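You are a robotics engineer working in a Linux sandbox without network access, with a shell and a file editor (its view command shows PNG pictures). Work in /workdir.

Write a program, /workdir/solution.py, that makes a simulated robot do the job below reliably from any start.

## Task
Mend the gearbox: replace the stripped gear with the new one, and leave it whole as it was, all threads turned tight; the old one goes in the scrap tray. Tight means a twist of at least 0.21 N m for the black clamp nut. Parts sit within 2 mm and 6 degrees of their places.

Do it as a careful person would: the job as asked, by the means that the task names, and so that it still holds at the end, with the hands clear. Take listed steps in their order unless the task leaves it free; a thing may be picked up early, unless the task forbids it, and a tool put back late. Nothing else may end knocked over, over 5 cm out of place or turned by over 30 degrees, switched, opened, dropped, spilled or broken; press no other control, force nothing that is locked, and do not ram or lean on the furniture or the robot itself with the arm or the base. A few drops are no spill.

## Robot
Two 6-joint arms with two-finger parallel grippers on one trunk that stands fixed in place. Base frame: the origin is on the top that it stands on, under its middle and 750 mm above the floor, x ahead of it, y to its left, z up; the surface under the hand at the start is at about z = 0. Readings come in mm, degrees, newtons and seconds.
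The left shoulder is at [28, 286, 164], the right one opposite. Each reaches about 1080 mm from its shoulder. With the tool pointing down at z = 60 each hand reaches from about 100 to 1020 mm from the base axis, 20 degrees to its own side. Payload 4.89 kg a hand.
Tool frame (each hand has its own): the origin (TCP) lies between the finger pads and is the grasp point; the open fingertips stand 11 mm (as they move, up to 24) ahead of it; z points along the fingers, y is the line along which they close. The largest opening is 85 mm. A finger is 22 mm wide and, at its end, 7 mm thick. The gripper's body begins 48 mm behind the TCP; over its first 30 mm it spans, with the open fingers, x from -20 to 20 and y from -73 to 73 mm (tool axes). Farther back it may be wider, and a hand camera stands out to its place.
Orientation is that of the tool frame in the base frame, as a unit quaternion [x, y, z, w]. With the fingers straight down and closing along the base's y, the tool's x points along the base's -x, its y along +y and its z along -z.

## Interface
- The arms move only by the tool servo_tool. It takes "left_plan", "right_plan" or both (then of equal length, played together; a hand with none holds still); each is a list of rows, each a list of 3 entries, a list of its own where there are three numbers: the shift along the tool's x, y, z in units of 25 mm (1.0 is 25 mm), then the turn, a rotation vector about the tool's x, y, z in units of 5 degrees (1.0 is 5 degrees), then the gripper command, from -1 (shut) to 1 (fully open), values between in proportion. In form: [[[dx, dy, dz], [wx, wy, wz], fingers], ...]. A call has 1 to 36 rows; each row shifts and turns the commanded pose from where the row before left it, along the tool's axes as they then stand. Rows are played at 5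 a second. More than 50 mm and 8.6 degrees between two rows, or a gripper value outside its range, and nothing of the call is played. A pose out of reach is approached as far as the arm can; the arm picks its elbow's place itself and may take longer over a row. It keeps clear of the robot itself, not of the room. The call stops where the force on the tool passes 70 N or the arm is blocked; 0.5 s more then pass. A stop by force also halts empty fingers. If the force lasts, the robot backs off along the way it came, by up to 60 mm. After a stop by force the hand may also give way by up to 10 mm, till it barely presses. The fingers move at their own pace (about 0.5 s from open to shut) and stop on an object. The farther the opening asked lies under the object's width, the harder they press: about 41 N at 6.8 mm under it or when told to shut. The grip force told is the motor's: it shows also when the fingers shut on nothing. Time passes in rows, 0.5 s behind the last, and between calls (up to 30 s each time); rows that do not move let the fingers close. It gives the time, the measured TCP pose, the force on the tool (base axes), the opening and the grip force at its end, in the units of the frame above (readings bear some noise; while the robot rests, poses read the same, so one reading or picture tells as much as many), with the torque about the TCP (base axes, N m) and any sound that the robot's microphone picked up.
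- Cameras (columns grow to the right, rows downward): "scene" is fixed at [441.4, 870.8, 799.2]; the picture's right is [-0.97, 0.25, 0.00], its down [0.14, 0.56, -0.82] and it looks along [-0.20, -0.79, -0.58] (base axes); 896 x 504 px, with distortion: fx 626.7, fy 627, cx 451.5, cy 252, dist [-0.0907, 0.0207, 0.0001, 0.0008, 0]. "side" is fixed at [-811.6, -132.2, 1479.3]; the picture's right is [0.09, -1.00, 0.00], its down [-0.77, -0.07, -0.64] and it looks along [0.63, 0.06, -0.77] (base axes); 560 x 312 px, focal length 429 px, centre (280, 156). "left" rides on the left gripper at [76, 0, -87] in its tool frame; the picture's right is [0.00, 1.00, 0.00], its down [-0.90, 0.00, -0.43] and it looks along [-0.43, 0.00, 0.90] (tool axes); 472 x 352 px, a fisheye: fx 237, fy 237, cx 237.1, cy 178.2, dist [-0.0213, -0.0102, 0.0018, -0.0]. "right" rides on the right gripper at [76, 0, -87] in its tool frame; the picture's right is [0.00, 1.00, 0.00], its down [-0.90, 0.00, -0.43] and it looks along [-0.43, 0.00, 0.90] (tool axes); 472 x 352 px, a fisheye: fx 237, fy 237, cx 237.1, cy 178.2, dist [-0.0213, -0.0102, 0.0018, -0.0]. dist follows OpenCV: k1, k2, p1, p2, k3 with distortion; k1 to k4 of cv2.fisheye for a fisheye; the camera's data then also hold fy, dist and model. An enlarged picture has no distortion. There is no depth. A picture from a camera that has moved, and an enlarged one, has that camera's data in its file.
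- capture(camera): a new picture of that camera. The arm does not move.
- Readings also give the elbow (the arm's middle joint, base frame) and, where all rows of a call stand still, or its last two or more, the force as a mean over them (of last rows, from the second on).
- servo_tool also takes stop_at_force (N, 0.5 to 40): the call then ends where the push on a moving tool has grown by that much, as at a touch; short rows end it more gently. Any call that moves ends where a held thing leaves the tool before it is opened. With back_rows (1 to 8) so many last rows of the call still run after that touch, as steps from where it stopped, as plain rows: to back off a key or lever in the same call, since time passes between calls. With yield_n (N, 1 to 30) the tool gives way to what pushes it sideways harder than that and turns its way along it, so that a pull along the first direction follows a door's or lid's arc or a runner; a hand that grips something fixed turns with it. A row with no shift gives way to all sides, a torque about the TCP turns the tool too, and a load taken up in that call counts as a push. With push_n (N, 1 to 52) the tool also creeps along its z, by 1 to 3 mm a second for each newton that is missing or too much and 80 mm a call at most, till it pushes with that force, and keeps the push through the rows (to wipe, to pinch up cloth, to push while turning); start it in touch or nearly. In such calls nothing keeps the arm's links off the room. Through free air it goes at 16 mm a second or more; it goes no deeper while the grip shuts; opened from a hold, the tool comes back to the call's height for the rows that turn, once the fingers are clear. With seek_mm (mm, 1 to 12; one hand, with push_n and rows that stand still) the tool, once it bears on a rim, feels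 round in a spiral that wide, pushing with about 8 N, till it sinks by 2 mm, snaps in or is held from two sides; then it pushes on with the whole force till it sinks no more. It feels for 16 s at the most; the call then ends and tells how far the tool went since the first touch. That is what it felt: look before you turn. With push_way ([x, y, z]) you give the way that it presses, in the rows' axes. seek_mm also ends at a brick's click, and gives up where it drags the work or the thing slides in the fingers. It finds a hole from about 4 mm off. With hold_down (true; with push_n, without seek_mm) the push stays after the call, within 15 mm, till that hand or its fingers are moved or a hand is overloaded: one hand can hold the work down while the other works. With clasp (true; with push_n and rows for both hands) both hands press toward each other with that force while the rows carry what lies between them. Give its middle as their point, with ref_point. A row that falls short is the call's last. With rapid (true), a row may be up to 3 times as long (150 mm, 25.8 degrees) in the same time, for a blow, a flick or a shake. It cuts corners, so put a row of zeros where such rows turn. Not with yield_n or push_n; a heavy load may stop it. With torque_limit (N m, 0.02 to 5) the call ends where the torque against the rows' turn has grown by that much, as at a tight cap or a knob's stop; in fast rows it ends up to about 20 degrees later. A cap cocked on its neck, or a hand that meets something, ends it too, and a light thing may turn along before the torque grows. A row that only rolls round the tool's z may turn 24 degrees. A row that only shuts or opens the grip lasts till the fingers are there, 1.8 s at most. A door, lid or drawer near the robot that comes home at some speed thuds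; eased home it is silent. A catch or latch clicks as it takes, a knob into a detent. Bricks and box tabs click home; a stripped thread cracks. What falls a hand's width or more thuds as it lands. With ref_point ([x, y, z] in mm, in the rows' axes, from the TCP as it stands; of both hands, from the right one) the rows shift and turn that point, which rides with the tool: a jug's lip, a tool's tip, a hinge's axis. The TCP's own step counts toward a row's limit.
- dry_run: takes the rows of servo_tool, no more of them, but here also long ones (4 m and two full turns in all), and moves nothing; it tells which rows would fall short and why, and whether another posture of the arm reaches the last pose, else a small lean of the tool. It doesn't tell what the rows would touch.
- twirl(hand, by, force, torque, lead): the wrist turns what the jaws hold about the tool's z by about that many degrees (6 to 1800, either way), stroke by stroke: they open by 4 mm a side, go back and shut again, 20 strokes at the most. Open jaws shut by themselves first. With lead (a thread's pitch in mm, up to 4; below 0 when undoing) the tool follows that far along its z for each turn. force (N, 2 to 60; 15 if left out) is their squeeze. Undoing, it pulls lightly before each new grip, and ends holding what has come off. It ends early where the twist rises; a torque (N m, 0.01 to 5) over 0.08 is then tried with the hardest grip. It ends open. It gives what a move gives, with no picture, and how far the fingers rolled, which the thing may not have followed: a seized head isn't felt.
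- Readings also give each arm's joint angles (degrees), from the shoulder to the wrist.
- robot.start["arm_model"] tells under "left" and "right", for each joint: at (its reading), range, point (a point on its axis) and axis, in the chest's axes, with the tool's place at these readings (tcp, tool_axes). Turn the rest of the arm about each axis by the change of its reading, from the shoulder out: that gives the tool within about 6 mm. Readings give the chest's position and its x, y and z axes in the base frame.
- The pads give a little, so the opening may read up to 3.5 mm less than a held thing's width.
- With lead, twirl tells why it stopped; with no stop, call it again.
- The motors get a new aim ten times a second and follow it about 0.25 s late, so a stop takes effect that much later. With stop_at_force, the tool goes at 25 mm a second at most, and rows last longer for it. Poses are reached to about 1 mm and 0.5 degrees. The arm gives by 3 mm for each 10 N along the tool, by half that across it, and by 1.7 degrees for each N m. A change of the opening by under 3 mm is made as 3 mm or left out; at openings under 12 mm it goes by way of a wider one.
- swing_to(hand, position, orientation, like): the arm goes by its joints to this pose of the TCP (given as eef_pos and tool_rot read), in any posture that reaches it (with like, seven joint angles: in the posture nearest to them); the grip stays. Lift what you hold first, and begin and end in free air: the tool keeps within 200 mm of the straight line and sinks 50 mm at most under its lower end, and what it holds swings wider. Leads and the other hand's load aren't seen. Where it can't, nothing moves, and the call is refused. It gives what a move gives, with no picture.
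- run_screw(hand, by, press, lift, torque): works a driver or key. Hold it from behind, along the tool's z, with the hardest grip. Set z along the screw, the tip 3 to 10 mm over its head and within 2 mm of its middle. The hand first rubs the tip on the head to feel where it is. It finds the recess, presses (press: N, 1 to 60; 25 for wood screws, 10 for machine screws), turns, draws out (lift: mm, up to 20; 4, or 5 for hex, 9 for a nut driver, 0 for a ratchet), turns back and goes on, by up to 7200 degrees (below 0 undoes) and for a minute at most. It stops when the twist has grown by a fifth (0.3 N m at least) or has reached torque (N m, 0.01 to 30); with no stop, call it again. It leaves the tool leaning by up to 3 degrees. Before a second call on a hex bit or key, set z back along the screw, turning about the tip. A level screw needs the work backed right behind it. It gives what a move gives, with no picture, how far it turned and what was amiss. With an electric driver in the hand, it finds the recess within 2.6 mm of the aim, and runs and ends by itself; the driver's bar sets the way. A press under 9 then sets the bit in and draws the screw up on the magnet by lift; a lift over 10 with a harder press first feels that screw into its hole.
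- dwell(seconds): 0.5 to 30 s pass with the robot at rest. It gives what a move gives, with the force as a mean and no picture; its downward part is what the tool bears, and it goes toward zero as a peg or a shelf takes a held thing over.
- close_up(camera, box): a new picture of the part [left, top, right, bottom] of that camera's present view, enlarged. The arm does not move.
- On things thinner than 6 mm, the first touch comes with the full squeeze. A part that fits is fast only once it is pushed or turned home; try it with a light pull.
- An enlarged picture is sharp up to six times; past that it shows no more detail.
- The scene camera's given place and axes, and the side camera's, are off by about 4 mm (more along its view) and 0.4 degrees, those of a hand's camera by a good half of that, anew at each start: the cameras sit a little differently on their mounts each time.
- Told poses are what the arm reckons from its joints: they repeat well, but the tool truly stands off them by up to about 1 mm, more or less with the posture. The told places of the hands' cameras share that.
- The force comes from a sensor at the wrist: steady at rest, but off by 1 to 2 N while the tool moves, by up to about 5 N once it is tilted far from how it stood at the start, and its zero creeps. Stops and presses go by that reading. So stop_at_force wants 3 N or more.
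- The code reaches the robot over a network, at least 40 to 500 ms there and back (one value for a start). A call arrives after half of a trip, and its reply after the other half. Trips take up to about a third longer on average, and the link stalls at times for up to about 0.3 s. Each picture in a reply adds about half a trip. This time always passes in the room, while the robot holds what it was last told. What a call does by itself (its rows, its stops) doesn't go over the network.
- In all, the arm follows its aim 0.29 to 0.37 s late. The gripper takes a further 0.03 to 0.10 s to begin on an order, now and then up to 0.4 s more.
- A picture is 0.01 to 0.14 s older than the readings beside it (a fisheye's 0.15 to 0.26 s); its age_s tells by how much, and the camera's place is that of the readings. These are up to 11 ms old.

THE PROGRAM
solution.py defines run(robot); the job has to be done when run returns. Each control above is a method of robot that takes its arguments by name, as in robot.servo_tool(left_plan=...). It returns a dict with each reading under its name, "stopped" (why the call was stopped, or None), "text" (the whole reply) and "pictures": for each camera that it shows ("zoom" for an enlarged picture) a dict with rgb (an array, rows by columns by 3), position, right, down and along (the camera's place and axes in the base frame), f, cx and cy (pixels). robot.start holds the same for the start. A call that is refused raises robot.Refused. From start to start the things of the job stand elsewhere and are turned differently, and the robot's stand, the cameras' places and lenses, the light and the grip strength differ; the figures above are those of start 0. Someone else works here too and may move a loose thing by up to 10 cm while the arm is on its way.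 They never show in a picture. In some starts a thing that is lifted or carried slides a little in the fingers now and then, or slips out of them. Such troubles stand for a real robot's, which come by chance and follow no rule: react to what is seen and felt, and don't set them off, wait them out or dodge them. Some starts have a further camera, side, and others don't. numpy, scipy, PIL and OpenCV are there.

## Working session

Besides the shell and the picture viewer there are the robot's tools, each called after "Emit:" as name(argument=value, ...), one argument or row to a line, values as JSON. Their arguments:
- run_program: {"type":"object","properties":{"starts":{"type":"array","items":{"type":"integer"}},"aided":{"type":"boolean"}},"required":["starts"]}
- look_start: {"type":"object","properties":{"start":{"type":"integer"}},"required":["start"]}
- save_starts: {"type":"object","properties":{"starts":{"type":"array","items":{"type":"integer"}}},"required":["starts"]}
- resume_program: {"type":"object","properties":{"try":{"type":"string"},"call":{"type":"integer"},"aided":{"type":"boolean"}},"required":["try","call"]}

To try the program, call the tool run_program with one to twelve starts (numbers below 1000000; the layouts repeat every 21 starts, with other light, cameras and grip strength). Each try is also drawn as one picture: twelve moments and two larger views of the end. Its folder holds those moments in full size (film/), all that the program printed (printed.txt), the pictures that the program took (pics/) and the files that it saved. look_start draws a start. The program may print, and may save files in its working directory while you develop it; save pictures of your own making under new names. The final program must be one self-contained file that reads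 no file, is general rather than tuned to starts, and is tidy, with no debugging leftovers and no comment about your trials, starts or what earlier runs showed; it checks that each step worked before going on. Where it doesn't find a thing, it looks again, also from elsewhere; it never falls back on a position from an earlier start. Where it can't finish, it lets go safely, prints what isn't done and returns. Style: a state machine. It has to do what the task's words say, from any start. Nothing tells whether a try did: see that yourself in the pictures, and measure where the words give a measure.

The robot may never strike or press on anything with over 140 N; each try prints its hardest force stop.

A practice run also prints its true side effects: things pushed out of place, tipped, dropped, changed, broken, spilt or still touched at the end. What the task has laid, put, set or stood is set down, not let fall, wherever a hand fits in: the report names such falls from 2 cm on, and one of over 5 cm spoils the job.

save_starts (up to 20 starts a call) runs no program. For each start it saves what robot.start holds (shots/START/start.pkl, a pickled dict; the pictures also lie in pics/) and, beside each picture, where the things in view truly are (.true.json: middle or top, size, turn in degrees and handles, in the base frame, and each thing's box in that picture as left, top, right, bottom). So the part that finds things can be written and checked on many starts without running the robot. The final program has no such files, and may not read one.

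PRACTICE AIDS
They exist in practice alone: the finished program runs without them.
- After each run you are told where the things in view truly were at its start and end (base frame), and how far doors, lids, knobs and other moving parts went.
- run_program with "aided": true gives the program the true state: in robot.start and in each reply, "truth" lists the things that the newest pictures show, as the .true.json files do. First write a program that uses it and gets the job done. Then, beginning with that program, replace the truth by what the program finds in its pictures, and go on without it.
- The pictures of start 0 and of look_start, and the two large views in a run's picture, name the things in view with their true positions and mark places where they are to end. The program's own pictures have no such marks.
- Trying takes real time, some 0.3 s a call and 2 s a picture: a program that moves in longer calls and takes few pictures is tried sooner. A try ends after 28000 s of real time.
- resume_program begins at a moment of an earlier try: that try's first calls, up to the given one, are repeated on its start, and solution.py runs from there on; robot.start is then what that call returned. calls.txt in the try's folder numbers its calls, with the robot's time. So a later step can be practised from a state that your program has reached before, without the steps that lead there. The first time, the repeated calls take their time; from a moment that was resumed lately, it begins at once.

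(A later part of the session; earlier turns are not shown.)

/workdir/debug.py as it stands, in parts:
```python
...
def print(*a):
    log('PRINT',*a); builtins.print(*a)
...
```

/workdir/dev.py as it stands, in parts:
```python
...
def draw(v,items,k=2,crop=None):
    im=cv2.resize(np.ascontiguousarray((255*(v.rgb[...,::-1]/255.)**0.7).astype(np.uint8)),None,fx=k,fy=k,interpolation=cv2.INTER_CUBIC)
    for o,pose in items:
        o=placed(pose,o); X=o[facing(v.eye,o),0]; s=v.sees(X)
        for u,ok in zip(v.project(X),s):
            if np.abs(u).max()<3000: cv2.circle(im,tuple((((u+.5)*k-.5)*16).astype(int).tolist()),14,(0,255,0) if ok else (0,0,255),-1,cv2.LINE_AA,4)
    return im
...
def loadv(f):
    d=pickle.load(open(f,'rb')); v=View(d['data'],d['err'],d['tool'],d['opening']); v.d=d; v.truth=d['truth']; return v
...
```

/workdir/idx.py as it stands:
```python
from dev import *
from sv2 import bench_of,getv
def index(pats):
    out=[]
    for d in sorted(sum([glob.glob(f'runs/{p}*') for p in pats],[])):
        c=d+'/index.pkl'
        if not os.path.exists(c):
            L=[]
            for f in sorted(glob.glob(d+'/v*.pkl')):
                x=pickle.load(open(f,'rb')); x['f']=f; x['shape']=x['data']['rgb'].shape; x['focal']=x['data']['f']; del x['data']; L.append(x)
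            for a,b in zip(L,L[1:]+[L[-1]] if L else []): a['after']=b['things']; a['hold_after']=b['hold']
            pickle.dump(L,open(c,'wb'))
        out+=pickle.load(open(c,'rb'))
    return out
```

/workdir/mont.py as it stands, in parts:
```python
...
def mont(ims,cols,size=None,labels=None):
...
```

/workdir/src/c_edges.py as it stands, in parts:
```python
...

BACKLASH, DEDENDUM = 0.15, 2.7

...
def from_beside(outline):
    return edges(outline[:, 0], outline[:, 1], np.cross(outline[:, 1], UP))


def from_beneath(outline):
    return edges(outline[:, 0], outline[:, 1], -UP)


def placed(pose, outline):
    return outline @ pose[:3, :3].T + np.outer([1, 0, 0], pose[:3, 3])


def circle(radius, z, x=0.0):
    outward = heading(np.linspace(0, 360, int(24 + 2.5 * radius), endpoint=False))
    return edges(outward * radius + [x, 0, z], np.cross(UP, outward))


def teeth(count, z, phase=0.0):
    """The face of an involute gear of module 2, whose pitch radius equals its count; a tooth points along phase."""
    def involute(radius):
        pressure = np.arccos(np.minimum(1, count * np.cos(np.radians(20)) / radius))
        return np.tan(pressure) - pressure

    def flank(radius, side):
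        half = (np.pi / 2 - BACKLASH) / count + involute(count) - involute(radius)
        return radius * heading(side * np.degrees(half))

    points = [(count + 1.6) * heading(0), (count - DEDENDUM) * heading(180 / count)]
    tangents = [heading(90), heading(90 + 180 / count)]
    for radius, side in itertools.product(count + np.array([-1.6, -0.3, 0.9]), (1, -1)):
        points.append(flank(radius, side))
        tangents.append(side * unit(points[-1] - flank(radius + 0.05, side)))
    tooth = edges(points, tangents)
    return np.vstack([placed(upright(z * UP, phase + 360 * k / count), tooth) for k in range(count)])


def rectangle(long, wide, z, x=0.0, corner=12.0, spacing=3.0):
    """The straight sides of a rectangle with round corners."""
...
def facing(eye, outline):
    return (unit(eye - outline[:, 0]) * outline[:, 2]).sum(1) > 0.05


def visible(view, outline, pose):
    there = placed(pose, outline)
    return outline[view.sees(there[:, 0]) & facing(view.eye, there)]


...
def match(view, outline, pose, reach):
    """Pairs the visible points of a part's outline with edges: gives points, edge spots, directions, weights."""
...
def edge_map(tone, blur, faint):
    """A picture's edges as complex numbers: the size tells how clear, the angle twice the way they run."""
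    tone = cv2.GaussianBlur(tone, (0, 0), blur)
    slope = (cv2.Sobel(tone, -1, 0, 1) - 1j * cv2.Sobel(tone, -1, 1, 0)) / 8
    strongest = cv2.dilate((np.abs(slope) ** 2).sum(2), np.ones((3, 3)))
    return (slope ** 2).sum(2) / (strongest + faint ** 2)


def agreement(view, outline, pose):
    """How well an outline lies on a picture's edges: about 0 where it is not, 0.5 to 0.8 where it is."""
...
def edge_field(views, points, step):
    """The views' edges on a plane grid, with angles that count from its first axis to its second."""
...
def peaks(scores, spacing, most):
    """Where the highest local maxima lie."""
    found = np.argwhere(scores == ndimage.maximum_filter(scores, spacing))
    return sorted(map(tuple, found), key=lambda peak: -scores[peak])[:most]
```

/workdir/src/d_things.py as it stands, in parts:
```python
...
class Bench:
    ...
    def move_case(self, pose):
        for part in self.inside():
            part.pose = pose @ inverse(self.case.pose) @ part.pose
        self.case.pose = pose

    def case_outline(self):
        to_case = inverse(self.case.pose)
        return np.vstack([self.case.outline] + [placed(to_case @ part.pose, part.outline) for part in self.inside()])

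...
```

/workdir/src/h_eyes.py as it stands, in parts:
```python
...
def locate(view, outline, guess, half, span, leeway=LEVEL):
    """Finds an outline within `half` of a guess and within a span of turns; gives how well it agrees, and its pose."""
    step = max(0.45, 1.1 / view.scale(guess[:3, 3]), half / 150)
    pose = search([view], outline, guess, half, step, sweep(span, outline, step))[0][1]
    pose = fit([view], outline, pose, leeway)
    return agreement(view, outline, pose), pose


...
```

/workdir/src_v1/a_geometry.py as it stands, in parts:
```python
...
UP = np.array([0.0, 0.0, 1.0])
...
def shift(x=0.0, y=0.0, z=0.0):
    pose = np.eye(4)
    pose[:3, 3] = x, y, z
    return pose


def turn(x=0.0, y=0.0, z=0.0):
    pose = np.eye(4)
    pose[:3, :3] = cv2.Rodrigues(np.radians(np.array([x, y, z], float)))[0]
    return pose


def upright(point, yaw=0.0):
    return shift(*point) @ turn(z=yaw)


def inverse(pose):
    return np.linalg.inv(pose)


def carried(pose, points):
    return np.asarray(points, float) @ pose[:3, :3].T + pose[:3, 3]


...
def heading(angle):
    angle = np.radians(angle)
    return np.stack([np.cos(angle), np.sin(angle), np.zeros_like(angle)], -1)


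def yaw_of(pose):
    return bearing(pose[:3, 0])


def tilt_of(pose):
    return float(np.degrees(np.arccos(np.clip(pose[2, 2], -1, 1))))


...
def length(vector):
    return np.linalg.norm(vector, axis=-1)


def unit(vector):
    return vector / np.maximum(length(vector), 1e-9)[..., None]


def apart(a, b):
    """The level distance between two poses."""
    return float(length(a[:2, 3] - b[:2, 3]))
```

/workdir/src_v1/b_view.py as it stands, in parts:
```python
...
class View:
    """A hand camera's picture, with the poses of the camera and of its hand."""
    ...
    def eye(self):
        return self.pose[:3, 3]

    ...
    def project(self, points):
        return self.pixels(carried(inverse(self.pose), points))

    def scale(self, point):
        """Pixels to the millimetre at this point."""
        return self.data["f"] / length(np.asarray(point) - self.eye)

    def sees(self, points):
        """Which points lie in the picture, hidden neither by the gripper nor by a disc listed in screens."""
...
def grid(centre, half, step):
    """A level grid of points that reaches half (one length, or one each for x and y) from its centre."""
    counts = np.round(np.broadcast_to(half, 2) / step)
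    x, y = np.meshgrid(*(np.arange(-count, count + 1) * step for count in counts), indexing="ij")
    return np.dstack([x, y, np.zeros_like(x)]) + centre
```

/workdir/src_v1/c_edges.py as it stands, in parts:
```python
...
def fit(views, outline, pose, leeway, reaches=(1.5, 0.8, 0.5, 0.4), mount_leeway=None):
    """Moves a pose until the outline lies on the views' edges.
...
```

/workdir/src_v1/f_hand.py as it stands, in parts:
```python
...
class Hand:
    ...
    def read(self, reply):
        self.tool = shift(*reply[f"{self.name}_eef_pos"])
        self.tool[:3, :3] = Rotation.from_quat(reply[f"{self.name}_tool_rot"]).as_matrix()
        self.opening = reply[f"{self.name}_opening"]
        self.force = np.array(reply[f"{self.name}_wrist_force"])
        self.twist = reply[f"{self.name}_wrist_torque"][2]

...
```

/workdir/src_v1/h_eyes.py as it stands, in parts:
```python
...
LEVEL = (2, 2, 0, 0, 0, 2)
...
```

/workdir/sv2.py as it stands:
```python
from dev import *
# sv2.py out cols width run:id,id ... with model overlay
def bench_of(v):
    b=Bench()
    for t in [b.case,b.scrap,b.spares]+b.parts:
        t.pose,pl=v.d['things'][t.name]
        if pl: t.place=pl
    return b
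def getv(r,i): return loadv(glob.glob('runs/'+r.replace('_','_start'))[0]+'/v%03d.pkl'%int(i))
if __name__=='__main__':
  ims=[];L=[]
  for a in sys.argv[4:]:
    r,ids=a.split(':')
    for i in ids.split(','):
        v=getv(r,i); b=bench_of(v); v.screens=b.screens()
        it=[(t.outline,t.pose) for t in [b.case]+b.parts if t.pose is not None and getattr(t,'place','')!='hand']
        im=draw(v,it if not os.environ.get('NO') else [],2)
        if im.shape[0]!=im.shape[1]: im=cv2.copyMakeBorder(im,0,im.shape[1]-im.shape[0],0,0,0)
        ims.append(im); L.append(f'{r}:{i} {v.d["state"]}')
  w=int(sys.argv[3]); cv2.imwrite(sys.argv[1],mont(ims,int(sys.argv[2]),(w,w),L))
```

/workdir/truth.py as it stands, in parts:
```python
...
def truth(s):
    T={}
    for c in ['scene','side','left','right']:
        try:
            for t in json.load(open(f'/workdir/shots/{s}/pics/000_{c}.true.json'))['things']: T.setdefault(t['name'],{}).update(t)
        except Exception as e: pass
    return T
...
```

```bash
cd /workdir && cat > t17.py <<'E'
from idx import *
I=index(['012','015'])
shafts = np.vstack([circle(3.0, 67.2, -56), circle(2.0, 86.7, -16), circle(3.05, 90.1, 32), circle(9, 65, 32)])
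ims=[];L=[]
for x in I:
    if x['state']!='aim' or x['load']!='new gear': continue
    v=loadv(x['f']); b=bench_of(v)
    if not 300<x['focal']<520 or length(v.project(carried(b.case.pose,[-8,0,76]))-236)>40: continue
    held=[(v.tool@x['hold']@shift(z=z),r) for r,z in b.new.discs]
    b.case.outline=rigid=np.vstack([shafts,rectangle(147.8,84.5,76,corner=6,spacing=3)])
    v.screens=held
    s1,pose=locate(v,rigid,b.case.pose,14,10); b.move_case(pose)
    p=b.pinion; s,q=locate(v,p.outline,p.pose,2,p.period); dq=(inverse(pose)@q)[:2,3]-[-56,0]; p.pose=upright(p.pose[:3,3],yaw_of(q))
    o=b.case_outline(); p2=fit([v],o,b.case.pose,LEVEL)
    e=[(inverse(p2)@fit([v],c,p2,(2,2,0,0,0,0),(0.8,0.5,0.4)))[:2,3] for c in (circle(3.0, 67.2, -56), circle(2.0, 86.7, -16), circle(3.05, 90.1, 32), circle(9, 65, 32))]
    print(x['f'][5:],'%.2f'%s1,'pin',dq,'joint',(inverse(pose)@p2)[:2,3],*e,carried(inverse(p2),v.eye).round())
    if apart(pose,p2)>.5: ims.append(draw(v,[(o,p2)],2)); L.append(x['f'])
cv2.imwrite('v/a.jpg',mont(ims[:2],2,(800,800),L[:2]))
E
python3 t17.py
```

```text
012_start2/v036.pkl 0.77 pin [0.2  0.09] joint [0.03 0.02] [-0.07 -0.15] [-0.01 -0.08] [-0.01 -0.03] [-0.07  0.  ] [ -2.  -3. 242.]
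012_start3/v036.pkl 0.79 pin [ 0.69 -0.06] joint [-0.01  0.01] [ 0.54 -0.21] [ 0.04 -0.15] [-0.02 -0.23] [-0.07 -0.06] [ -4. -10. 244.]
012_start4/v036.pkl 0.66 pin [ 0.82 -0.51] joint [0.61 0.  ] [-0.02  0.16] [-0.24 -0.15] [-0.8  -0.37] [-0.82 -0.17] [-12. -19. 237.]
015_start0/v036.pkl 0.58 pin [ 1.09 -0.63] joint [ 0.78 -0.13] [ 0.57 -0.07] [-0.12 -0.15] [-0.87 -0.21] [-0.83 -0.02] [ -4.  -6. 233.]
015_start10/v036.pkl 0.75 pin [0.05 0.3 ] joint [-0.09  0.01] [ 0.26 -0.15] [ 0.32 -0.12] [0.34 0.29] [-0.19 -0.18] [-30.  -5. 240.]
015_start11/v036.pkl 0.55 pin [ 0.11 -0.12] joint [ 0.04 -0.01] [ 0.11 -0.25] [-0.41 -0.28] [-1.25 -0.51] [-1.26 -0.41] [-11. -15. 231.]
015_start13/v036.pkl 0.79 pin [ 0.14 -0.1 ] joint [ 0.02 -0.01] [ 0.28 -0.27] [-0.05 -0.03] [-0.02 -0.04] [-0.07 -0.  ] [ -0.  -8. 235.]
015_start14/v036.pkl 0.78 pin [ 0.19 -0.06] joint [ 0.04 -0.  ] [0.08 0.06] [ 0.03 -0.06] [-0.05 -0.01] [-0.15 -0.06] [ -2.  -3. 237.]
015_start15/v036.pkl 0.78 pin [ 0.1  -0.21] joint [ 0.01 -0.  ] [ 0.21 -0.05] [-0.06  0.04] [-0.03  0.02] [-0.12 -0.  ] [-14. -13. 236.]
015_start5/v036.pkl 0.64 pin [ 1.19 -0.51] joint [ 0.07 -0.09] [ 0.85 -0.46] [-0.15  0.33] [-0.05 -0.  ] [-0.06 -0.07] [  3.   4. 239.]
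015_start7/v036.pkl 0.60 pin [ 1.26 -0.68] joint [ 0.26 -0.15] [ 1.25 -0.05] [-0.04 -0.17] [-0.15 -0.11] [-0.25 -0.01] [-12. -14. 238.]
015_start8/v040.pkl 0.59 pin [ 1.17 -0.77] joint [ 0.78 -0.17] [ 0.59 -0.05] [-0.03 -0.06] [-0.79 -0.07] [-0.78 -0.06] [ -6. -10. 233.]
```

View /workdir/v/a.jpg

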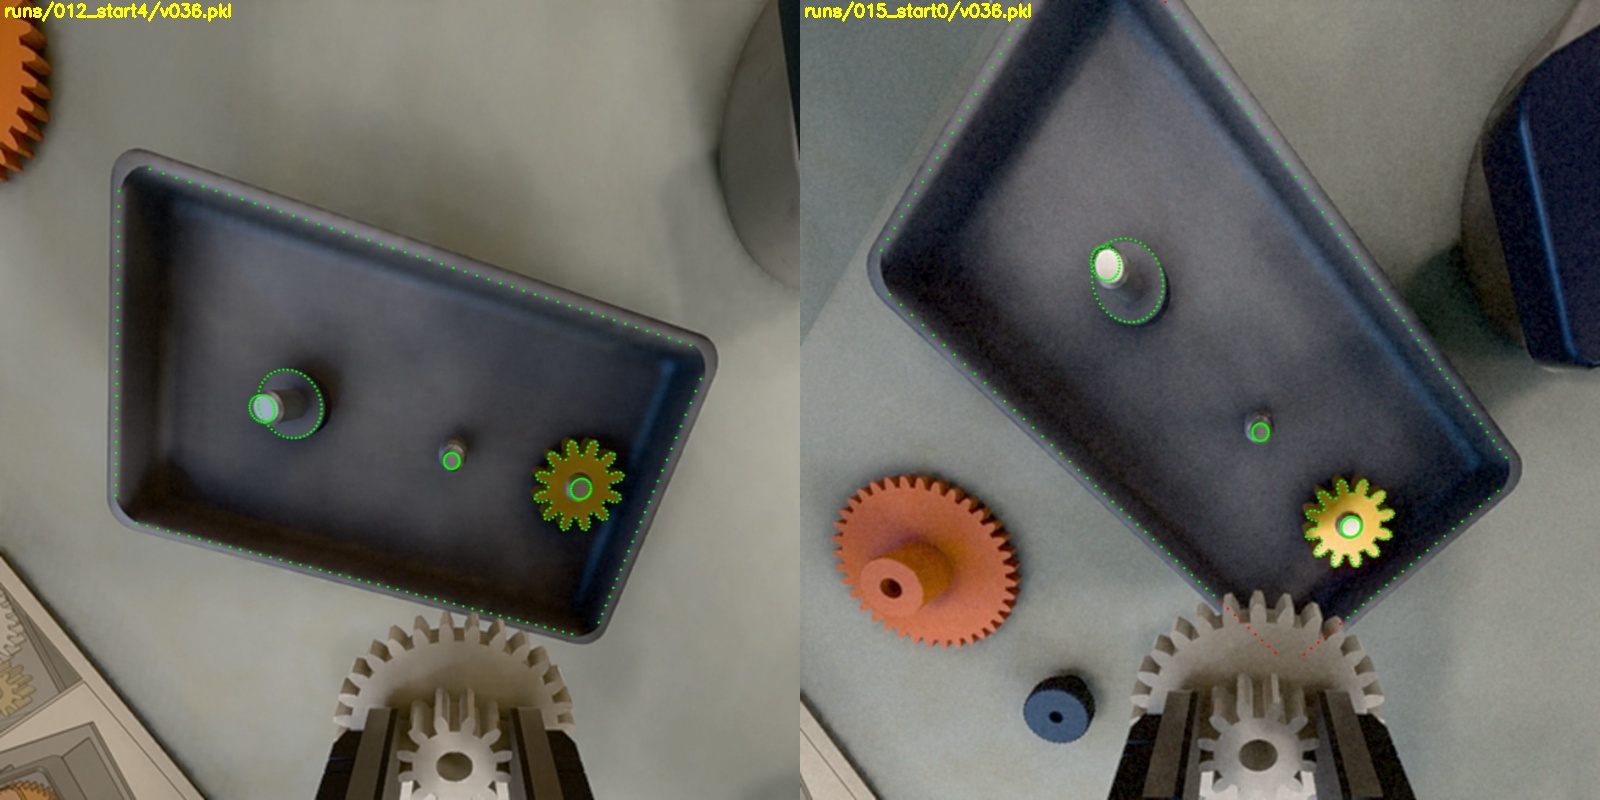

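```bash
cd /workdir && for r in 012_start2 012_start3 012_start4 015_start{0,5,7,8,10,11,13,14,15}; do echo "$r: $(grep -h calibrate runs/$r/log.txt | cut -d' ' -f5-12 | tr '\n' '|') $(grep -h 'STATE aim new' runs/$r/log.txt | head -1| cut -d' ' -f7) $(grep -hE 'STATE (approach)|calibrate' runs/$r/log.txt | grep -B1 calibrate | grep STATE | cut -d' ' -f4 | tr '\n' ' ')"; done
```

```text
012_start2: right True (-0.52 0.14 -2.67) (-0.08 -0.05 -0.02)|left True (-1.24 -3.13 2.45) (-0.20 -0.05 -0.03)| right clamp stripped 
012_start3: right True (-0.51 3.09 -2.59) (-0.08 -0.10 -0.07)|left True (1.66 -1.65 2.40) (-0.09 0.11 0.11)| right clamp cover 
012_start4: left True (0.01 2.03 -3.28) (-0.03 -0.13 -0.07)|right True (-0.04 -3.44 -0.25) (-0.13 -0.03 -0.04)| right clamp new 
015_start0: left True (2.64 0.82 6.24) (0.08 -0.07 -0.06)|right True (-3.06 0.19 7.47) (-0.19 0.13 0.06)| right clamp new 
015_start5: left True (0.66 -0.19 0.75) (-0.31 0.09 0.07)|right True (-0.32 -1.86 -1.04) (-0.30 0.12 0.08)| right clamp new 
015_start7: left True (1.67 -1.22 0.84) (-0.08 0.21 0.15)|right True (1.88 0.83 0.75) (-0.19 -0.07 -0.11)| right clamp new 
015_start8: left True (-2.29 0.10 1.64) (-0.01 -0.03 -0.02)|right True (-0.55 -0.96 6.75) (-0.15 0.11 0.04)| right clamp new 
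015_start10: left True (-0.39 0.48 -0.20) (-0.10 -0.09 -0.03)|right True (0.34 1.46 0.18) (-0.18 -0.28 -0.30)| left clamp stripped 
015_start11: left True (-0.49 1.57 -1.47) (-0.04 -0.08 -0.05)|right True (-1.51 -1.19 5.82) (-0.29 -0.06 -0.05)| right clamp new 
015_start13: left True (3.50 -0.49 2.45) (-0.11 -0.18 -0.10)|right True (0.16 -2.46 0.22) (0.10 0.02 0.03)| left clamp stripped 
015_start14: right True (-1.46 0.38 2.51) (-0.19 -0.03 -0.01)|left True (-1.80 1.92 -2.38) (-0.09 -0.15 -0.15)| right clamp stripped 
015_start15: right True (0.18 0.06 4.31) (-0.29 -0.18 -0.08)|left True (-0.47 1.74 -0.51) (-0.18 0.03 0.02)| right clamp stripped 
```

```bash
cd /workdir && cat > t18.py <<'E'
from idx import *
I=index(['012','015'])
for a,x in zip(I,I[1:]):
    if x['state']=='take' and a['state']=='approach' and x['part'] in('new gear','output gear'):
        v,u=loadv(x['f']),loadv(a['f']); b=bench_of(v); p=[p for p in b.parts if p.name==x['part']][0]
        o=[]
        for vs in ([u],[v],[u,v]):
            q=fit(vs,p.outline,p.pose,(2,2,4,0,0,2),(1.5,1,.8,.8,.5,.4)); o.append(q[:3,3]-p.pose[:3,3])
        print(x['f'][5:-9],x['hand'],p.name[:3],*o)
E
python3 t18.py
```

```text
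012_start2 right new [-0.35 -0.54  1.88] [-0.54 -0.7   1.1 ] [-0.08 -0.05 -0.  ]
012_start2 right out [-0.39 -0.11  1.19] [-0.65 -0.29  0.6 ] [-0.06 -0.03 -0.13]
012_start3 right new [ 0.08 -0.45  1.39] [-0.47 -0.84  0.81] [-0.09 -0.09  0.06]
012_start3 left out [-0.03  0.44  1.32] [-0.09  0.85  0.34] [ 0.02 -0.1  -0.66]
012_start4 right new [ 0.02 -0.05  0.15] [ 0.37 -0.41 -0.04] [-0.04  0.4  -1.28]
012_start4 right out [ 0.    0.01 -0.  ] [-0.64 -0.12 -0.28] [ 0.34  0.19 -1.49]
015_start0 right new [-0.02 -0.03  0.09] [-0.06 -0.39 -0.44] [ 0.32  0.35 -1.5 ]
015_start0 right out [ 0.09  0.11 -0.44] [ 0.1  -0.2  -1.31] [ 0.35  0.29 -1.87]
015_start10 left new [-0.62 -0.12  1.75] [-0.44 -0.25  1.07] [-0.38 -0.14  1.  ]
015_start10 left out [-0.45 -0.04  1.42] [ 0.5  -0.14 -0.06] [-0.45 -0.04  1.4 ]
015_start10 left out [-0.36 -0.04  1.12] [-0.09  0.02  0.57] [-0.24 -0.01  0.85]
015_start11 right new [ 0.01 -0.1   0.31] [ 0.25 -0.67 -0.57] [-0.    0.71 -2.52]
015_start11 left out [-0.29  0.09  0.95] [-0.55  0.22  0.24] [ 0.04  0.   -0.55]
015_start13 left new [-0.09 -0.45  1.36] [-0.26 -0.63  0.91] [-0.07 -0.11  0.16]
015_start13 left out [-0.33 -0.11  1.07] [-0.36  0.21  0.5 ] [-0.18  0.03  0.22]
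015_start14 right new [ 0.1  -0.47  1.49] [ 0.3  -0.83  0.97] [ 0.05  0.03 -0.29]
015_start14 right out [-0.19 -0.29  1.09] [-0.03 -0.6   0.37] [ 0.09 -0.13 -0.21]
015_start15 right new [-0.44 -0.23  1.42] [-0.27 -0.48  0.86] [-0.15 -0.22  0.58]
015_start15 right out [-0.33 -0.21  1.23] [-0.54 -0.57  0.59] [ 0.02 -0.06 -0.33]
015_start5 right new [-0.01  0.02 -0.07] [ 0.11 -0.32 -0.63] [-0.15  0.57 -1.88]
015_start5 left out [-0.39 -0.09  1.2 ] [-0.6   0.01  0.63] [-0.15  0.02  0.14]
015_start6 right new [-0.06  0.37  1.15] [-0.17  0.19  0.48] [-0.08  0.15  0.44]
015_start6 left out [-0.    0.21  0.65] [-0.21  0.03  0.29] [-0.08  0.13  0.44]
015_start7 right new [-0.01 -0.21  0.59] [-0.37 -0.35 -0.54] [-0.17  0.5  -1.67]
015_start7 left out [-0.28  0.31  1.19] [-0.16  0.14  0.52] [-0.17  0.18  0.64]
015_start8 right new [ 0.   -0.    0.01] [ 0.35 -0.13 -0.57] [-0.18  0.46 -1.63]
015_start8 left out [-0.26  0.14  0.88] [-0.16  0.13  0.49] [-0.16  0.11  0.52]
```

```bash
cd /workdir && cat > t18.py <<'E'
from idx import *
I=index(['012_start2','012_start3','015_start13','015_start14','015_start15'])
R={}
for x in I:
    if x['state'] in('take','approach','release') and x['part'] in('new gear','output gear') and x['things'][x['part']][1]=='table':
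        v=loadv(x['f']); b=bench_of(v); p=[p for p in b.parts if p.name==x['part']][0]
        s,q=locate(v,p.outline,x['after'][x['part']][0],3,3)
        if s<.5: continue
        for n,z,ph in ([(28,8,180/28),(12,20.2,0)] if p is b.new else [(36,8,5)]):
            o=teeth(n,z,ph)
            for k in range(8):
                m=match(v,o[k::8],q,0.8); oo=placed(q,visible(v,o[k::8],q)); nrm=np.cross(oo[:,1],UP)
                per=((v.project(oo[:,0]+.1*nrm)-v.project(oo[:,0]))*m[2]).sum(1)/.1
                R.setdefault((n,k),[]).extend((((m[1]-v.project(oo[:,0]))*m[2]).sum(1)/per)[m[3]>.5])
for k in sorted(R): print(k,np.percentile(R[k],[25,50,75]),end='\n' if k[1]%4==3 else ' ')
E
python3 t18.py
```

```text
(12, 0) [0.12 0.16 0.22] (12, 1) [0.15 0.2  0.24] (12, 2) [0.03 0.07 0.14] (12, 3) [0.02 0.09 0.15]
(12, 4) [-0.03  0.03  0.07] (12, 5) [-0.04  0.03  0.08] (12, 6) [-0.02  0.03  0.09] (12, 7) [-0.02  0.03  0.08]
(28, 0) [0.1  0.14 0.19] (28, 1) [0.2  0.23 0.27] (28, 2) [0.02 0.06 0.1 ] (28, 3) [0.02 0.05 0.09]
(28, 4) [0.01 0.05 0.1 ] (28, 5) [0.01 0.04 0.09] (28, 6) [-0.    0.03  0.08] (28, 7) [0.   0.04 0.08]
(36, 0) [0.08 0.12 0.16] (36, 1) [0.19 0.24 0.27] (36, 2) [0.01 0.04 0.07] (36, 3) [0.01 0.04 0.08]
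(36, 4) [0.01 0.04 0.08] (36, 5) [0.   0.04 0.07] (36, 6) [-0.02  0.03  0.08] (36, 7) [-0.01  0.02  0.06]
```

```bash
cd /workdir && python3 - <<'E'
s=open('src/c_edges.py').read()
s=s.replace("BACKLASH, DEDENDUM = 0.15, 2.7","BACKLASH, ADDENDUM, DEDENDUM = 0.11, 1.74, 2.48").replace("(count + 1.6) * heading(0)","(count + ADDENDUM) * heading(0)")
s+='''def directions(count, lowest=-1.0):
    """Directions spread evenly from straight up to a lowest upward part."""
    z = np.linspace(1, lowest, count)[:, None]
    return np.sqrt(1 - z ** 2) * heading(137.508 * np.arange(count)) + z * UP


def hunt(views, outline, centre, half, step=3.0):
    """Searches the space over the table for a round outline at any tilt; gives its likeliest poses."""
    margin = int(length(outline[:, 0]).max() / step) + 1
    heights = step * np.arange(-margin, margin + 110 / step)[:, None, None, None]
    cells = (grid([*centre[:2], 0], half + margin * step, step) + heights * UP).astype(np.float32)
    ways = directions(40, 0.0).astype(np.float32)
    evidence = np.zeros((len(ways), *cells.shape[:3]), np.float32)
    for view in views:
        seen = np.array([edge_field([view], level, step) for level in cells], np.complex64).conj()
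        slant = ((cells - view.eye)[..., :2] @ [1, 1j] / (cells[..., 2] - view.eye[2])).astype(np.complex64)
        for total, (x, y, z) in zip(evidence, ways):
            shadow = (complex(x, y) - z * slant) ** 2
            total += (seen * shadow).real / np.maximum(np.abs(shadow), 0.5)
    evidence[:, :margin - 1] = -1
    inside = cells[(slice(margin, -margin),) * 3]
    found = []
    for axes in np.split(directions(120), 4):
        scores = np.zeros((len(axes), *inside.shape[:3]), np.float32)
        for score, axis in zip(scores, axes):
            for point, tangent, _ in placed(tipping(UP, axis), outline):
                corner = np.round(point[[2, 0, 1]] / step).astype(int) + margin
                score += evidence[np.abs(ways @ tangent).argmax()][tuple(map(slice, corner, corner + score.shape))]
        found += [shift(*inside[peak]) @ tipping(UP, axes[scores[(..., *peak)].argmax()])
                  for peak in peaks(scores.max(0), 7, 3)]
    return found


'''
open('src/c_edges.py','w').write(s)
s=open('src/a_geometry.py').read()
s=s.replace('''def upright(''','''def tipping(start, end):
    """The least turn that takes one direction to another."""
    across = np.cross(start, end) + [1e-8, 0, 0]
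    return turn(*unit(across) * np.degrees(np.arctan2(length(across), start @ end)))


def upright(''')
open('src/a_geometry.py','w').write(s)
E
cat > t19.py <<'E'
from idx import *
def drops(pats):
    G={}
    for x in index(pats):
        if x['state']=='dropped': G.setdefault((x['f'][:-9],x['part']),[]).append(x['f'])
    return G
_N={'output gear':'orange output gear','cover':'clear gearbox cover','clamp nut':'black clamp nut'}
if __name__=='__main__':
  for (r,n),fs in drops(sys.argv[1:]).items():
    vs=[loadv(f) for f in fs[::2]]; b=bench_of(vs[0]); p=[p for p in b.parts if p.name==n][0]
    t=[v.truth[_N.get(n,n)] for v in vs if _N.get(n,n) in v.truth][0]
    v=vs[0]; c=v.eye+v.pose[:3,2]*(30-v.eye[2])/v.pose[2,2]
    sk=np.vstack([circle(r_,z) for r_,z in p.discs])[::2]
    t0=time.time(); F=hunt(vs,sk,c,140)
    print(r,n,t['centre'],t['tilt'],'%.1fs'%(time.time()-t0),' '.join('%.0f/%.0f'%(length(carried(q,[0,0,p.size[2]/2])-t['centre']),tilt_of(q)) for q in F))
E
python3 t19.py 016_start16 016_start17 016_start18 016_start19
```

```text
runs/016_start16 clamp nut [271.0, -137.0, 13.0] 180 3.4s 3/26 192/15 187/18 98/73 209/73 180/90 177/93 216/102 128/91 6/152 158/138 164/138
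runs/016_start16 cover [124.0, -23.0, 12.0] 5 3.1s 35/0 181/11 219/44 213/82 222/82 213/69 212/98 215/120 219/120 35/169 183/180 219/136
runs/016_start16 output gear [260.0, -116.0, 17.0] 178 5.5s 33/0 144/50 107/50 148/86 150/78 168/73 145/102 139/102 134/102 6/180 145/124 80/165
runs/016_start16 stripped gear [176.0, 44.0, 70.0] 142 4.0s 113/18 165/26 120/57 277/82 278/82 233/73 276/120 79/108 246/118 175/152 121/165 110/169
runs/016_start16 new gear [238.0, 278.0, 19.0] 9 5.2s 4/18 50/59 74/59 65/77 88/77 71/73 57/114 89/93 76/93 9/165 54/141 65/124
runs/016_start17 clamp nut [563.0, 103.0, 13.0] 180 3.9s 3/32 171/50 159/50 81/65 84/82 93/78 73/115 70/115 81/102 3/169 112/124 169/124
runs/016_start17 cover [475.0, 190.0, 84.0] 0 3.9s 33/21 60/46 65/48 35/60 52/62 61/62 195/90 193/90 181/90 31/169 59/137 196/125
runs/016_start18 clamp nut [203.0, 2.0, 93.0] 0 3.8s 228/52 226/52 220/50 239/69 224/65 223/65 226/120 81/106 64/120 229/136 230/127 221/127
runs/016_start18 new gear [236.0, 214.0, 14.0] 0 6.0s 5/15 118/50 115/50 121/73 65/73 141/75 63/110 60/93 116/110 8/180 64/124 113/124
runs/016_start19 clamp nut [201.0, 18.0, 99.0] 0 4.5s 52/0 4/15 74/44 87/60 105/60 64/60 100/120 79/120 122/96 52/162 66/136 93/136
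runs/016_start19 new gear [206.0, 230.0, 14.0] 0 5.2s 5/0 69/58 155/56 150/78 158/65 160/65 156/115 151/115 87/96 6/165 140/130 157/130
```

```bash
cd /workdir && python3 - <<'E'
s=open('src/c_edges.py').read()
s=s[:s.index("def hunt(")]+'''def hunt(views, outline, centre, half, step=3.0):
    """Searches the space over the table for a round outline at any tilt; gives its likeliest poses."""
    margin = int(length(outline[:, 0]).max() / step) + 1
    heights = step * np.arange(-margin, margin + 110 / step)[:, None, None, None]
    cells = grid([*centre[:2], 0], half + margin * step, step) + heights * UP
    ways = directions(40, 0.0)
    evidence = np.zeros((len(ways), *cells.shape[:3]), np.float32)
    for view in views:
        spots = view.project(cells)
        seen = ndimage.map_coordinates(view.haze(0.6 * step), np.moveaxis(spots, -1, 0)[::-1], order=1).conj()
        slopes = np.stack([(view.project(cells + axis) - spots) @ [1, 1j] for axis in np.eye(3)], -1)
        for total, way in zip(evidence, ways):
            shadow = (slopes @ way) ** 2
            total += (seen * shadow).real / np.maximum(np.abs(shadow), 0.5 * view.scale(centre) ** 2)
    evidence[:, :margin - 1] = -1
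    inside = cells[(slice(margin, -margin),) * 3]
    found = []
    for axes in np.split(directions(120), 4):
        scores = np.zeros((len(axes), *inside.shape[:3]), np.float32)
        for score, axis in zip(scores, axes):
            shape = placed(tipping(UP, axis), outline)
            shown = sum(facing(view.eye - centre, shape) for view in views) > len(views) / 3
            for point, tangent, _ in shape[shown]:
                corner = np.round(point[[2, 0, 1]] / step).astype(int) + margin
                score += evidence[np.abs(ways @ tangent).argmax()][tuple(map(slice, corner, corner + score.shape))]
            score /= np.sqrt(max(shown.sum(), 1))
        found += [shift(*inside[peak]) @ tipping(UP, axes[scores[(..., *peak)].argmax()])
                  for peak in peaks(scores.max(0), 7, 5)]
    return found


'''
open('src/c_edges.py','w').write(s)
s=open('t19.py').read()
s=s.replace("if __name__",'''FAINT=float(os.environ.get('F',.03)); HP=float(os.environ.get('HP',1))
def haze(view,mm):
    e=edge_map(view.tone,.4,FAINT); k=mm*view.data['f']/330
    return ndimage.gaussian_filter(e,k)-HP*ndimage.gaussian_filter(e,3*k)
View.haze=haze
def full(p):
    if 'nut' in p.name: ex=[from_beside(circle(14.75,25)),from_beneath(circle(14.9,14.5)),from_beneath(circle(8,0)),from_beside(circle(8,0)),from_beneath(circle(4,0))]
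    elif 'cover' in p.name: return np.vstack([circle(18.8,15.55),circle(12.2,16),from_beside(circle(19,4))])
    elif 'output' in p.name: ex=[from_beneath(teeth(36,0,5)),from_beneath(circle(4.1,0))]
    else: ex=[from_beneath(teeth(28,0,180/28)),from_beneath(circle(4.1,0))]
    return np.vstack([p.outline,*ex])
if __name__''').replace("sk=np.vstack([circle(r_,z) for r_,z in p.discs])[::2]","sk=full(p); sk=sk[::3 if len(sk)>400 else 1]").replace("[0,0,p.size[2]/2])-t['centre'])","[0,0,p.size[2]/2])-t['centre'])+p.middle")
open('t19.py','w').write(s)
E
python3 t19.py 016_start16 016_start17 016_start18 016_start19 | cut -c14-
```

```text
t16 clamp nut [271.0, -137.0, 13.0] 180 9.0s 5/40 194/42 186/55 184/55 173/32 174/69 145/86 151/69 142/72 219/77 183/106 239/93 148/120 215/93 1/119 6/180 146/148 169/143 181/148 193/150
t16 cover [124.0, -23.0, 12.0] 5 4.8s 151/0 1/0 67/44 78/44 71/44 153/61 42/84 89/67 46/84 50/75 162/116 46/91 92/91 111/91 96/91 156/132 30/150 2/165 44/132 53/132
t16 output gear [260.0, -116.0, 17.0] 178 7.6s 216/39 178/50 123/40 184/39 243/39 149/88 136/88 155/88 181/88 128/88 112/100 122/100 114/100 164/100 139/100 190/141 165/141 218/141 230/141 164/141
t16 stripped gear [176.0, 44.0, 70.0] 142 6.6s 124/57 111/57 108/57 56/55 76/57 69/77 278/82 284/82 96/79 77/73 233/118 84/108 251/118 114/108 242/118 329/140 309/140 208/148 263/140 184/148
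t16 new gear [238.0, 278.0, 19.0] 9 6.7s 0/11 185/47 111/57 182/47 142/47 143/66 34/83 146/60 132/66 137/60 138/116 151/116 191/110 154/112 57/116 181/138 145/136 137/136 163/138 125/136
t17 clamp nut [563.0, 103.0, 13.0] 180 7.3s 10/55 6/42 104/50 163/15 96/50 13/64 12/60 12/67 160/67 163/67 2/120 3/112 112/96 83/115 83/115 2/180 162/133 168/133 176/133 110/123
t17 cover [475.0, 190.0, 84.0] 0 5.8s 1/0 20/47 72/56 47/42 92/42 84/67 54/67 41/82 17/82 82/90 87/100 -8/113 22/113 40/94 55/100 1/180 44/145 35/156 78/123 75/133
t18 clamp nut [203.0, 2.0, 93.0] 0 6.9s 242/37 286/51 235/51 259/44 230/50 242/69 234/60 285/74 252/60 206/88 270/111 288/111 231/114 221/91 305/111 233/140 282/136 263/125 230/125 206/127
t18 new gear [236.0, 214.0, 14.0] 0 6.8s 1/11 199/39 143/52 77/59 185/50 174/65 150/65 167/79 184/79 152/80 123/104 164/109 127/106 142/104 110/104 57/132 70/132 51/132 49/132 74/132
t19 clamp nut [201.0, 18.0, 99.0] 0 7.2s 2/0 53/18 95/46 42/48 63/42 92/61 74/65 150/86 109/80 68/65 57/118 82/96 99/118 85/120 85/112 51/156 61/154 89/154 87/154 82/130
t19 new gear [206.0, 230.0, 14.0] 0 5.4s 2/0 71/58 136/40 134/58 60/58 195/69 163/84 166/84 185/80 183/69 74/94 65/115 78/94 65/118 67/115 150/136 173/136 135/136 123/136 137/125
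```

```bash
cd /workdir && cat > t20.py <<'E'
from t19 import *
from t19 import _N
TINT={'clamp nut':(-.8,-.8,-.8,),'output gear':(2,0,-2),'stripped gear':(3,3,-6),'new gear':(9,9,9),'cover':None}
MODE=os.environ.get('M','a')
def haze(view,mm):
    k=view.data['f']/330
    gate=1 if C is None else cv2.dilate(((view.tone-np.median(view.tone,(0,1)))@C>1).astype(np.uint8),np.ones((7,7)))
    if MODE=='a':
        tone=cv2.GaussianBlur(view.tone,(0,0),2.0*k); slope=(cv2.Sobel(tone,-1,0,1)-1j*cv2.Sobel(tone,-1,1,0))/8
        e=gate*(slope**2).sum(2)/(cv2.dilate((abs(slope)**2).sum(2),np.ones((9,9)))+.01**2)
        return e-ndimage.gaussian_filter(e,6*k)
    e=gate*edge_map(view.tone,.4,.03); e=ndimage.gaussian_filter(e,mm*k)-ndimage.gaussian_filter(e,3*mm*k)
    return e/(abs(e)+.1)
View.haze=haze
for (r,n),fs in drops(sys.argv[1:]).items():
    vs=[loadv(f) for f in fs[::2]]; b=bench_of(vs[0]); p=[p for p in b.parts if p.name==n][0]; C=TINT[n]
    t=[v.truth[_N.get(n,n)] for v in vs if _N.get(n,n) in v.truth][0]
    v=vs[0]; c=v.eye+v.pose[:3,2]*(30-v.eye[2])/v.pose[2,2]
    sk=full(p); sk=sk[::3 if len(sk)>400 else 1]
    if MODE=='a' and 'gear' in n:
        R=p.size[0]/2-2; sk=np.vstack([circle(R,8),circle(12,p.size[2]),circle(4,p.size[2]),from_beneath(circle(R,0)),from_beneath(circle(4,0))])
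    t0=time.time(); F=hunt(vs,sk,c,140)
    print(r[-7:],n,t['tilt'],' '.join('%d:%.0f/%.0f'%(i%5,d,tilt_of(q)) for i,q in enumerate(F) for d in [length(carried(q,[0,0,p.size[2]/2])-t['centre'])+p.middle] if abs(d)<10),flush=True)
E
(M=a python3 t20.py 016_start16 016_start17 016_start18 016_start19 > /tmp/a.txt &  M=b python3 t20.py 016_start16 016_start17 016_start18 016_start19 > /tmp/b.txt; wait); cat /tmp/a.txt; echo; cat /tmp/b.txt; NO=1 python3 sv2.py v/a.jpg 3 400 016_18:16,18,20
```

```text
start16 clamp nut 180 0:5/35 2:5/37 3:5/64 0:6/108 1:7/120 3:5/109 0:6/152
start16 cover 5 0:0/21 1:2/169
start16 output gear 178 1:6/21 2:6/18 0:3/180
start16 stripped gear 142 
start16 new gear 9 0:2/0 0:5/162
start17 clamp nut 180 0:6/48 1:1/40 1:7/67 0:7/114 4:4/118 0:2/180
start17 cover 0 0:1/0 0:3/60 0:-3/113 0:-0/156
start18 clamp nut 0 3:7/107
start18 new gear 0 0:2/0 1:6/148
start19 clamp nut 0 0:2/0 2:5/82
start19 new gear 0 0:2/0 0:4/156

start16 clamp nut 180 0:5/35 1:7/56 1:5/68 2:5/64 4:9/60 1:1/119 2:5/120 0:6/180
start16 cover 5 1:1/0 4:8/73 1:2/165 2:0/162
start16 output gear 178 
start16 stripped gear 142 
start16 new gear 9 0:0/11
start17 clamp nut 180 0:10/55 0:2/120 1:4/118 0:2/180
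start17 cover 0 0:1/0 2:4/82 3:3/60 0:-8/113 0:1/180
start18 clamp nut 0 3:5/21
start18 new gear 0 0:1/11
start19 clamp nut 0 0:2/0 0:9/61
start19 new gear 0 0:2/0
```

View /workdir/v/a.jpg

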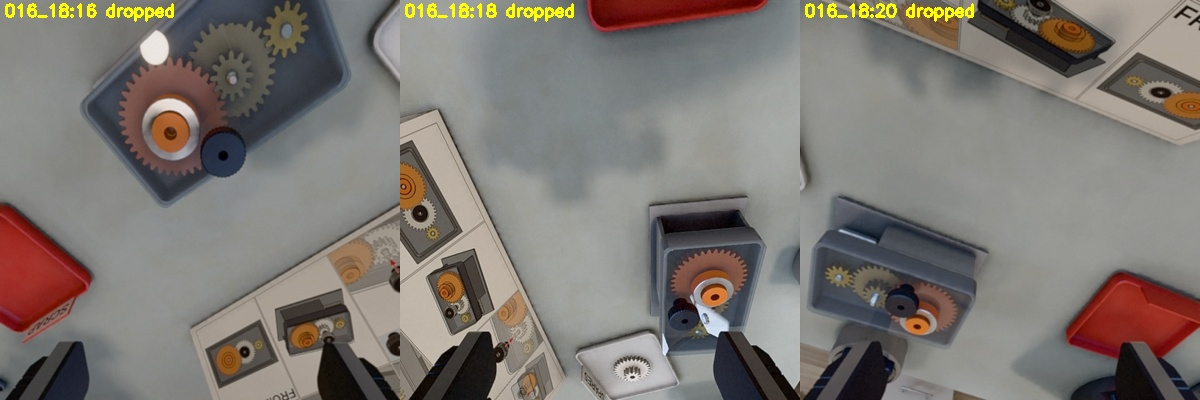

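```bash
cd /workdir && python3 - <<'E'
from t19 import *
ims=[]
for i in (40,42,44):
    v=getv('016_16',i); print(v.eye+v.pose[:3,2]*(30-v.eye[2])/v.pose[2,2],v.project(np.array([176,44,70.])))
    im=v.rgb[...,::-1].copy(); g=(v.tone-np.median(v.tone,(0,1)))@(3,3,-6)>1
    im[g&~ndimage.binary_erosion(g)]=(0,255,0); ims.append(im)
cv2.imwrite('v/a.jpg',np.hstack(ims))
E
```

```text
[ 207.5  -141.08   30.  ] [189.37 147.82]
[202.3   16.99  30.  ] [268.08 385.42]
[125.66 -61.    30.  ] [111.56 321.92]
```

View /workdir/v/a.jpg

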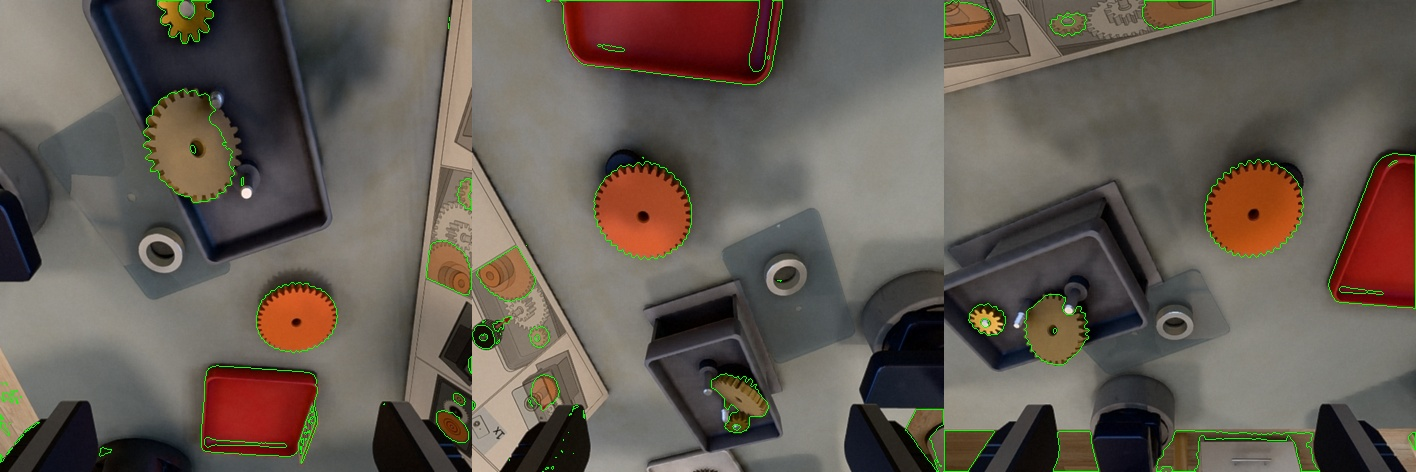

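```bash
cd /workdir && cat > t20.py <<'E'
from t19 import *
from t19 import _N
TINT={'clamp nut':(-.8,-.8,-.8,),'output gear':(2,0,-2),'stripped gear':(0,10,-10),'new gear':(9,9,9),'cover':None}
def haze(view,mm):
    k=view.data['f']/330
    gate=1 if C is None else cv2.dilate(((view.tone-np.median(view.tone,(0,1)))@C>1).astype(np.uint8),np.ones((7,7)))
    tone=cv2.GaussianBlur(view.tone,(0,0),BL*k); slope=(cv2.Sobel(tone,-1,0,1)-1j*cv2.Sobel(tone,-1,1,0))/8
    e=gate*(slope**2).sum(2)/(cv2.dilate((abs(slope)**2).sum(2),np.ones((9,9)))+.01**2)
    return e-ndimage.gaussian_filter(e,6*k)
View.haze=haze; BL=float(os.environ.get('BL',2))
FREE=(4,4,4,15,15,3)
def refine(vs,p,sk,o,q):
    q=fit(vs,sk,q,FREE,(5,4,3,2,2))
    v=max(vs,key=lambda v:v.sees(q[:3,3])*abs(unit(v.eye-q[:3,3])@q[:3,2]))
    if p.period: q=locate(v,o,q,3,p.period,FREE)[1]
    for v in vs: v.screens=[(q@shift(z=z),r-2) for r,z in p.discs if 0<z<p.size[2]-2]
    q=fit(vs,o,q,FREE,(2,1.5,1,1,.7))
    s=np.mean([agreement(v,o,q) for v in vs])
    for v in vs: v.screens=[]
    return s,q
rng=np.random.default_rng(0)
for (r,n),fs in drops(sys.argv[1:]).items():
    vs=[loadv(f) for f in fs[::2]]; b=bench_of(vs[0]); p=[p for p in b.parts if p.name==n][0]; C=TINT[n]
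    t=[v.truth[_N.get(n,n)] for v in vs if _N.get(n,n) in v.truth][0]
    c=np.array(t['centre'])*[1,1,0]+[*rng.uniform(-60,60,2),30]
    o=sk=full(p)
    if n=='cover': o=p.outline
    if 'gear' in n:
        R=p.size[0]/2-2; sk=np.vstack([circle(R,8),circle(12,p.size[2]),circle(4,p.size[2]),from_beneath(circle(R,0)),from_beneath(circle(4,0))])
    t0=time.time(); F=hunt(vs,sk,c,140); t1=time.time()
    G=sorted([refine(vs,p,sk,o,q) for q in F],key=lambda a:-a[0])
    print(r[-7:],n,t['tilt'],[int(not np.allclose(v.d['err'],np.eye(4))) for v in vs],'%.0f+%.0fs'%(t1-t0,time.time()-t1),' '.join('%.2f:%.0f/%.0f'%(s,length(carried(q,[p.middle,0,p.size[2]/2])-t['centre']),tilt_of(q)) for s,q in G[:4]),flush=True)
E
(BL=2 python3 t20.py 016_start16 016_start17 016_start18 016_start19 > /tmp/a.txt &  BL=1.2 python3 t20.py 016_start16 016_start17 016_start18 016_start19 > /tmp/b.txt; wait); cat /tmp/a.txt; echo; cat /tmp/b.txt
```

```text
start16 clamp nut 180 [1, 0, 1] 8+3s 0.39:2/166 0.35:4/38 0.35:12/47 0.34:6/24
start16 cover 5 [1, 0, 1] 5+16s 0.49:1/4 0.24:113/15 0.13:95/79 0.11:95/44
start16 output gear 178 [1, 0, 1] 8+3s 0.22:0/178 0.15:86/38 0.14:25/2 0.08:56/77
start16 stripped gear 142 [1, 0, 0] 6+3s 0.27:165/61 0.16:157/63 0.13:139/63 0.13:128/114
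start16 new gear 9 [1, 1, 1] 5+3s 0.32:2/9 0.21:91/104 0.21:45/68 0.19:81/96
start17 clamp nut 180 [1, 0, 1] 6+2s 0.37:94/69 0.37:175/40 0.35:94/64 0.35:5/23
start17 cover 0 [1, 1, 1] 5+18s 0.47:3/1 0.20:159/52 0.17:65/78 0.12:108/48
start18 clamp nut 0 [1, 0, 1] 7+2s 0.55:1/2 0.41:42/23 0.37:39/16 0.34:40/150
start18 new gear 0 [1, 1, 1] 6+3s 0.37:128/67 0.35:0/1 0.18:102/54 0.05:177/41
start19 clamp nut 0 [1, 0, 0] 7+2s 0.55:1/4 0.45:50/11 0.36:52/156 0.36:107/77
start19 new gear 0 [1, 1, 1] 8+4s 0.48:1/0 0.28:51/56 0.26:69/115 0.19:50/55

start16 clamp nut 180 [1, 0, 1] 8+2s 0.45:8/37 0.40:6/174 0.35:4/38 0.34:6/47
start16 cover 5 [1, 0, 1] 5+14s 0.49:1/4 0.12:196/49 0.11:86/45 0.11:96/78
start16 output gear 178 [1, 0, 1] 7+3s 0.22:0/178 0.21:77/101 0.20:77/94 0.15:80/39
start16 stripped gear 142 [1, 0, 0] 6+3s 0.27:165/61 0.16:155/63 0.14:31/109 0.13:139/63
start16 new gear 9 [1, 1, 1] 6+3s 0.32:2/9 0.23:102/124 0.22:104/122 0.20:60/99
start17 clamp nut 180 [1, 0, 1] 6+2s 0.43:2/175 0.41:72/70 0.40:76/64 0.36:182/141
start17 cover 0 [1, 1, 1] 4+20s 0.47:3/1 0.18:164/47 0.13:37/40 0.09:53/97
start18 clamp nut 0 [1, 0, 1] 7+2s 0.55:1/2 0.39:37/5 0.37:88/66 0.34:69/108
start18 new gear 0 [1, 1, 1] 7+3s 0.21:82/94 0.18:102/54 0.16:54/128 0.13:159/76
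start19 clamp nut 0 [1, 0, 0] 8+2s 0.55:1/4 0.45:50/11 0.44:54/19 0.34:50/138
start19 new gear 0 [1, 1, 1] 8+3s 0.30:120/58 0.26:69/115 0.23:47/56 0.21:64/115
```

```bash
cd /workdir && python3 - <<'E'
from t19 import *
ims=[]
for r,ids,c in (('016_16',(17,21),[271,-137,26]),('016_17',(17,21),[563,103,26])):
    vs=[getv(r,i) for i in ids]; q=shift(*c)@turn(x=180)
    o=np.vstack([from_beside(circle(14.75,25)),from_beneath(circle(14.9,14.5)),from_beneath(circle(8,0)),from_beneath(circle(4,0))])
    for v in vs:
        s,q1=locate(v,o,q,5,0)
        res=[]
        for R,z in ((14.7,14.5),(8,0),(4,0)):
            best=max((agreement(v,from_beneath(circle(R+a,z+b)),q1),R+a,z+b) for a in np.arange(-1,1.1,.2) for b in np.arange(-1.5,1.6,.5)); res+=best
        print('%.2f'%s,np.array(res)); ims.append(draw(v,[(o,q1)],1))
cv2.imwrite('v/a.jpg',np.hstack(ims[:3]))
E
```

```text
0.38 [ 0.5  13.9  13.    0.69  7.   -0.5   0.8   4.4  -0.5 ]
0.38 [ 0.49 14.7  14.5   0.77  7.4   0.    0.79  4.6  -0.5 ]
0.39 [ 0.45 14.7  15.    0.68  7.4   0.5   0.62  3.2   1.5 ]
0.48 [ 0.58 14.3  15.5   0.56  7.2  -1.5   0.54  3.8   1.5 ]
```

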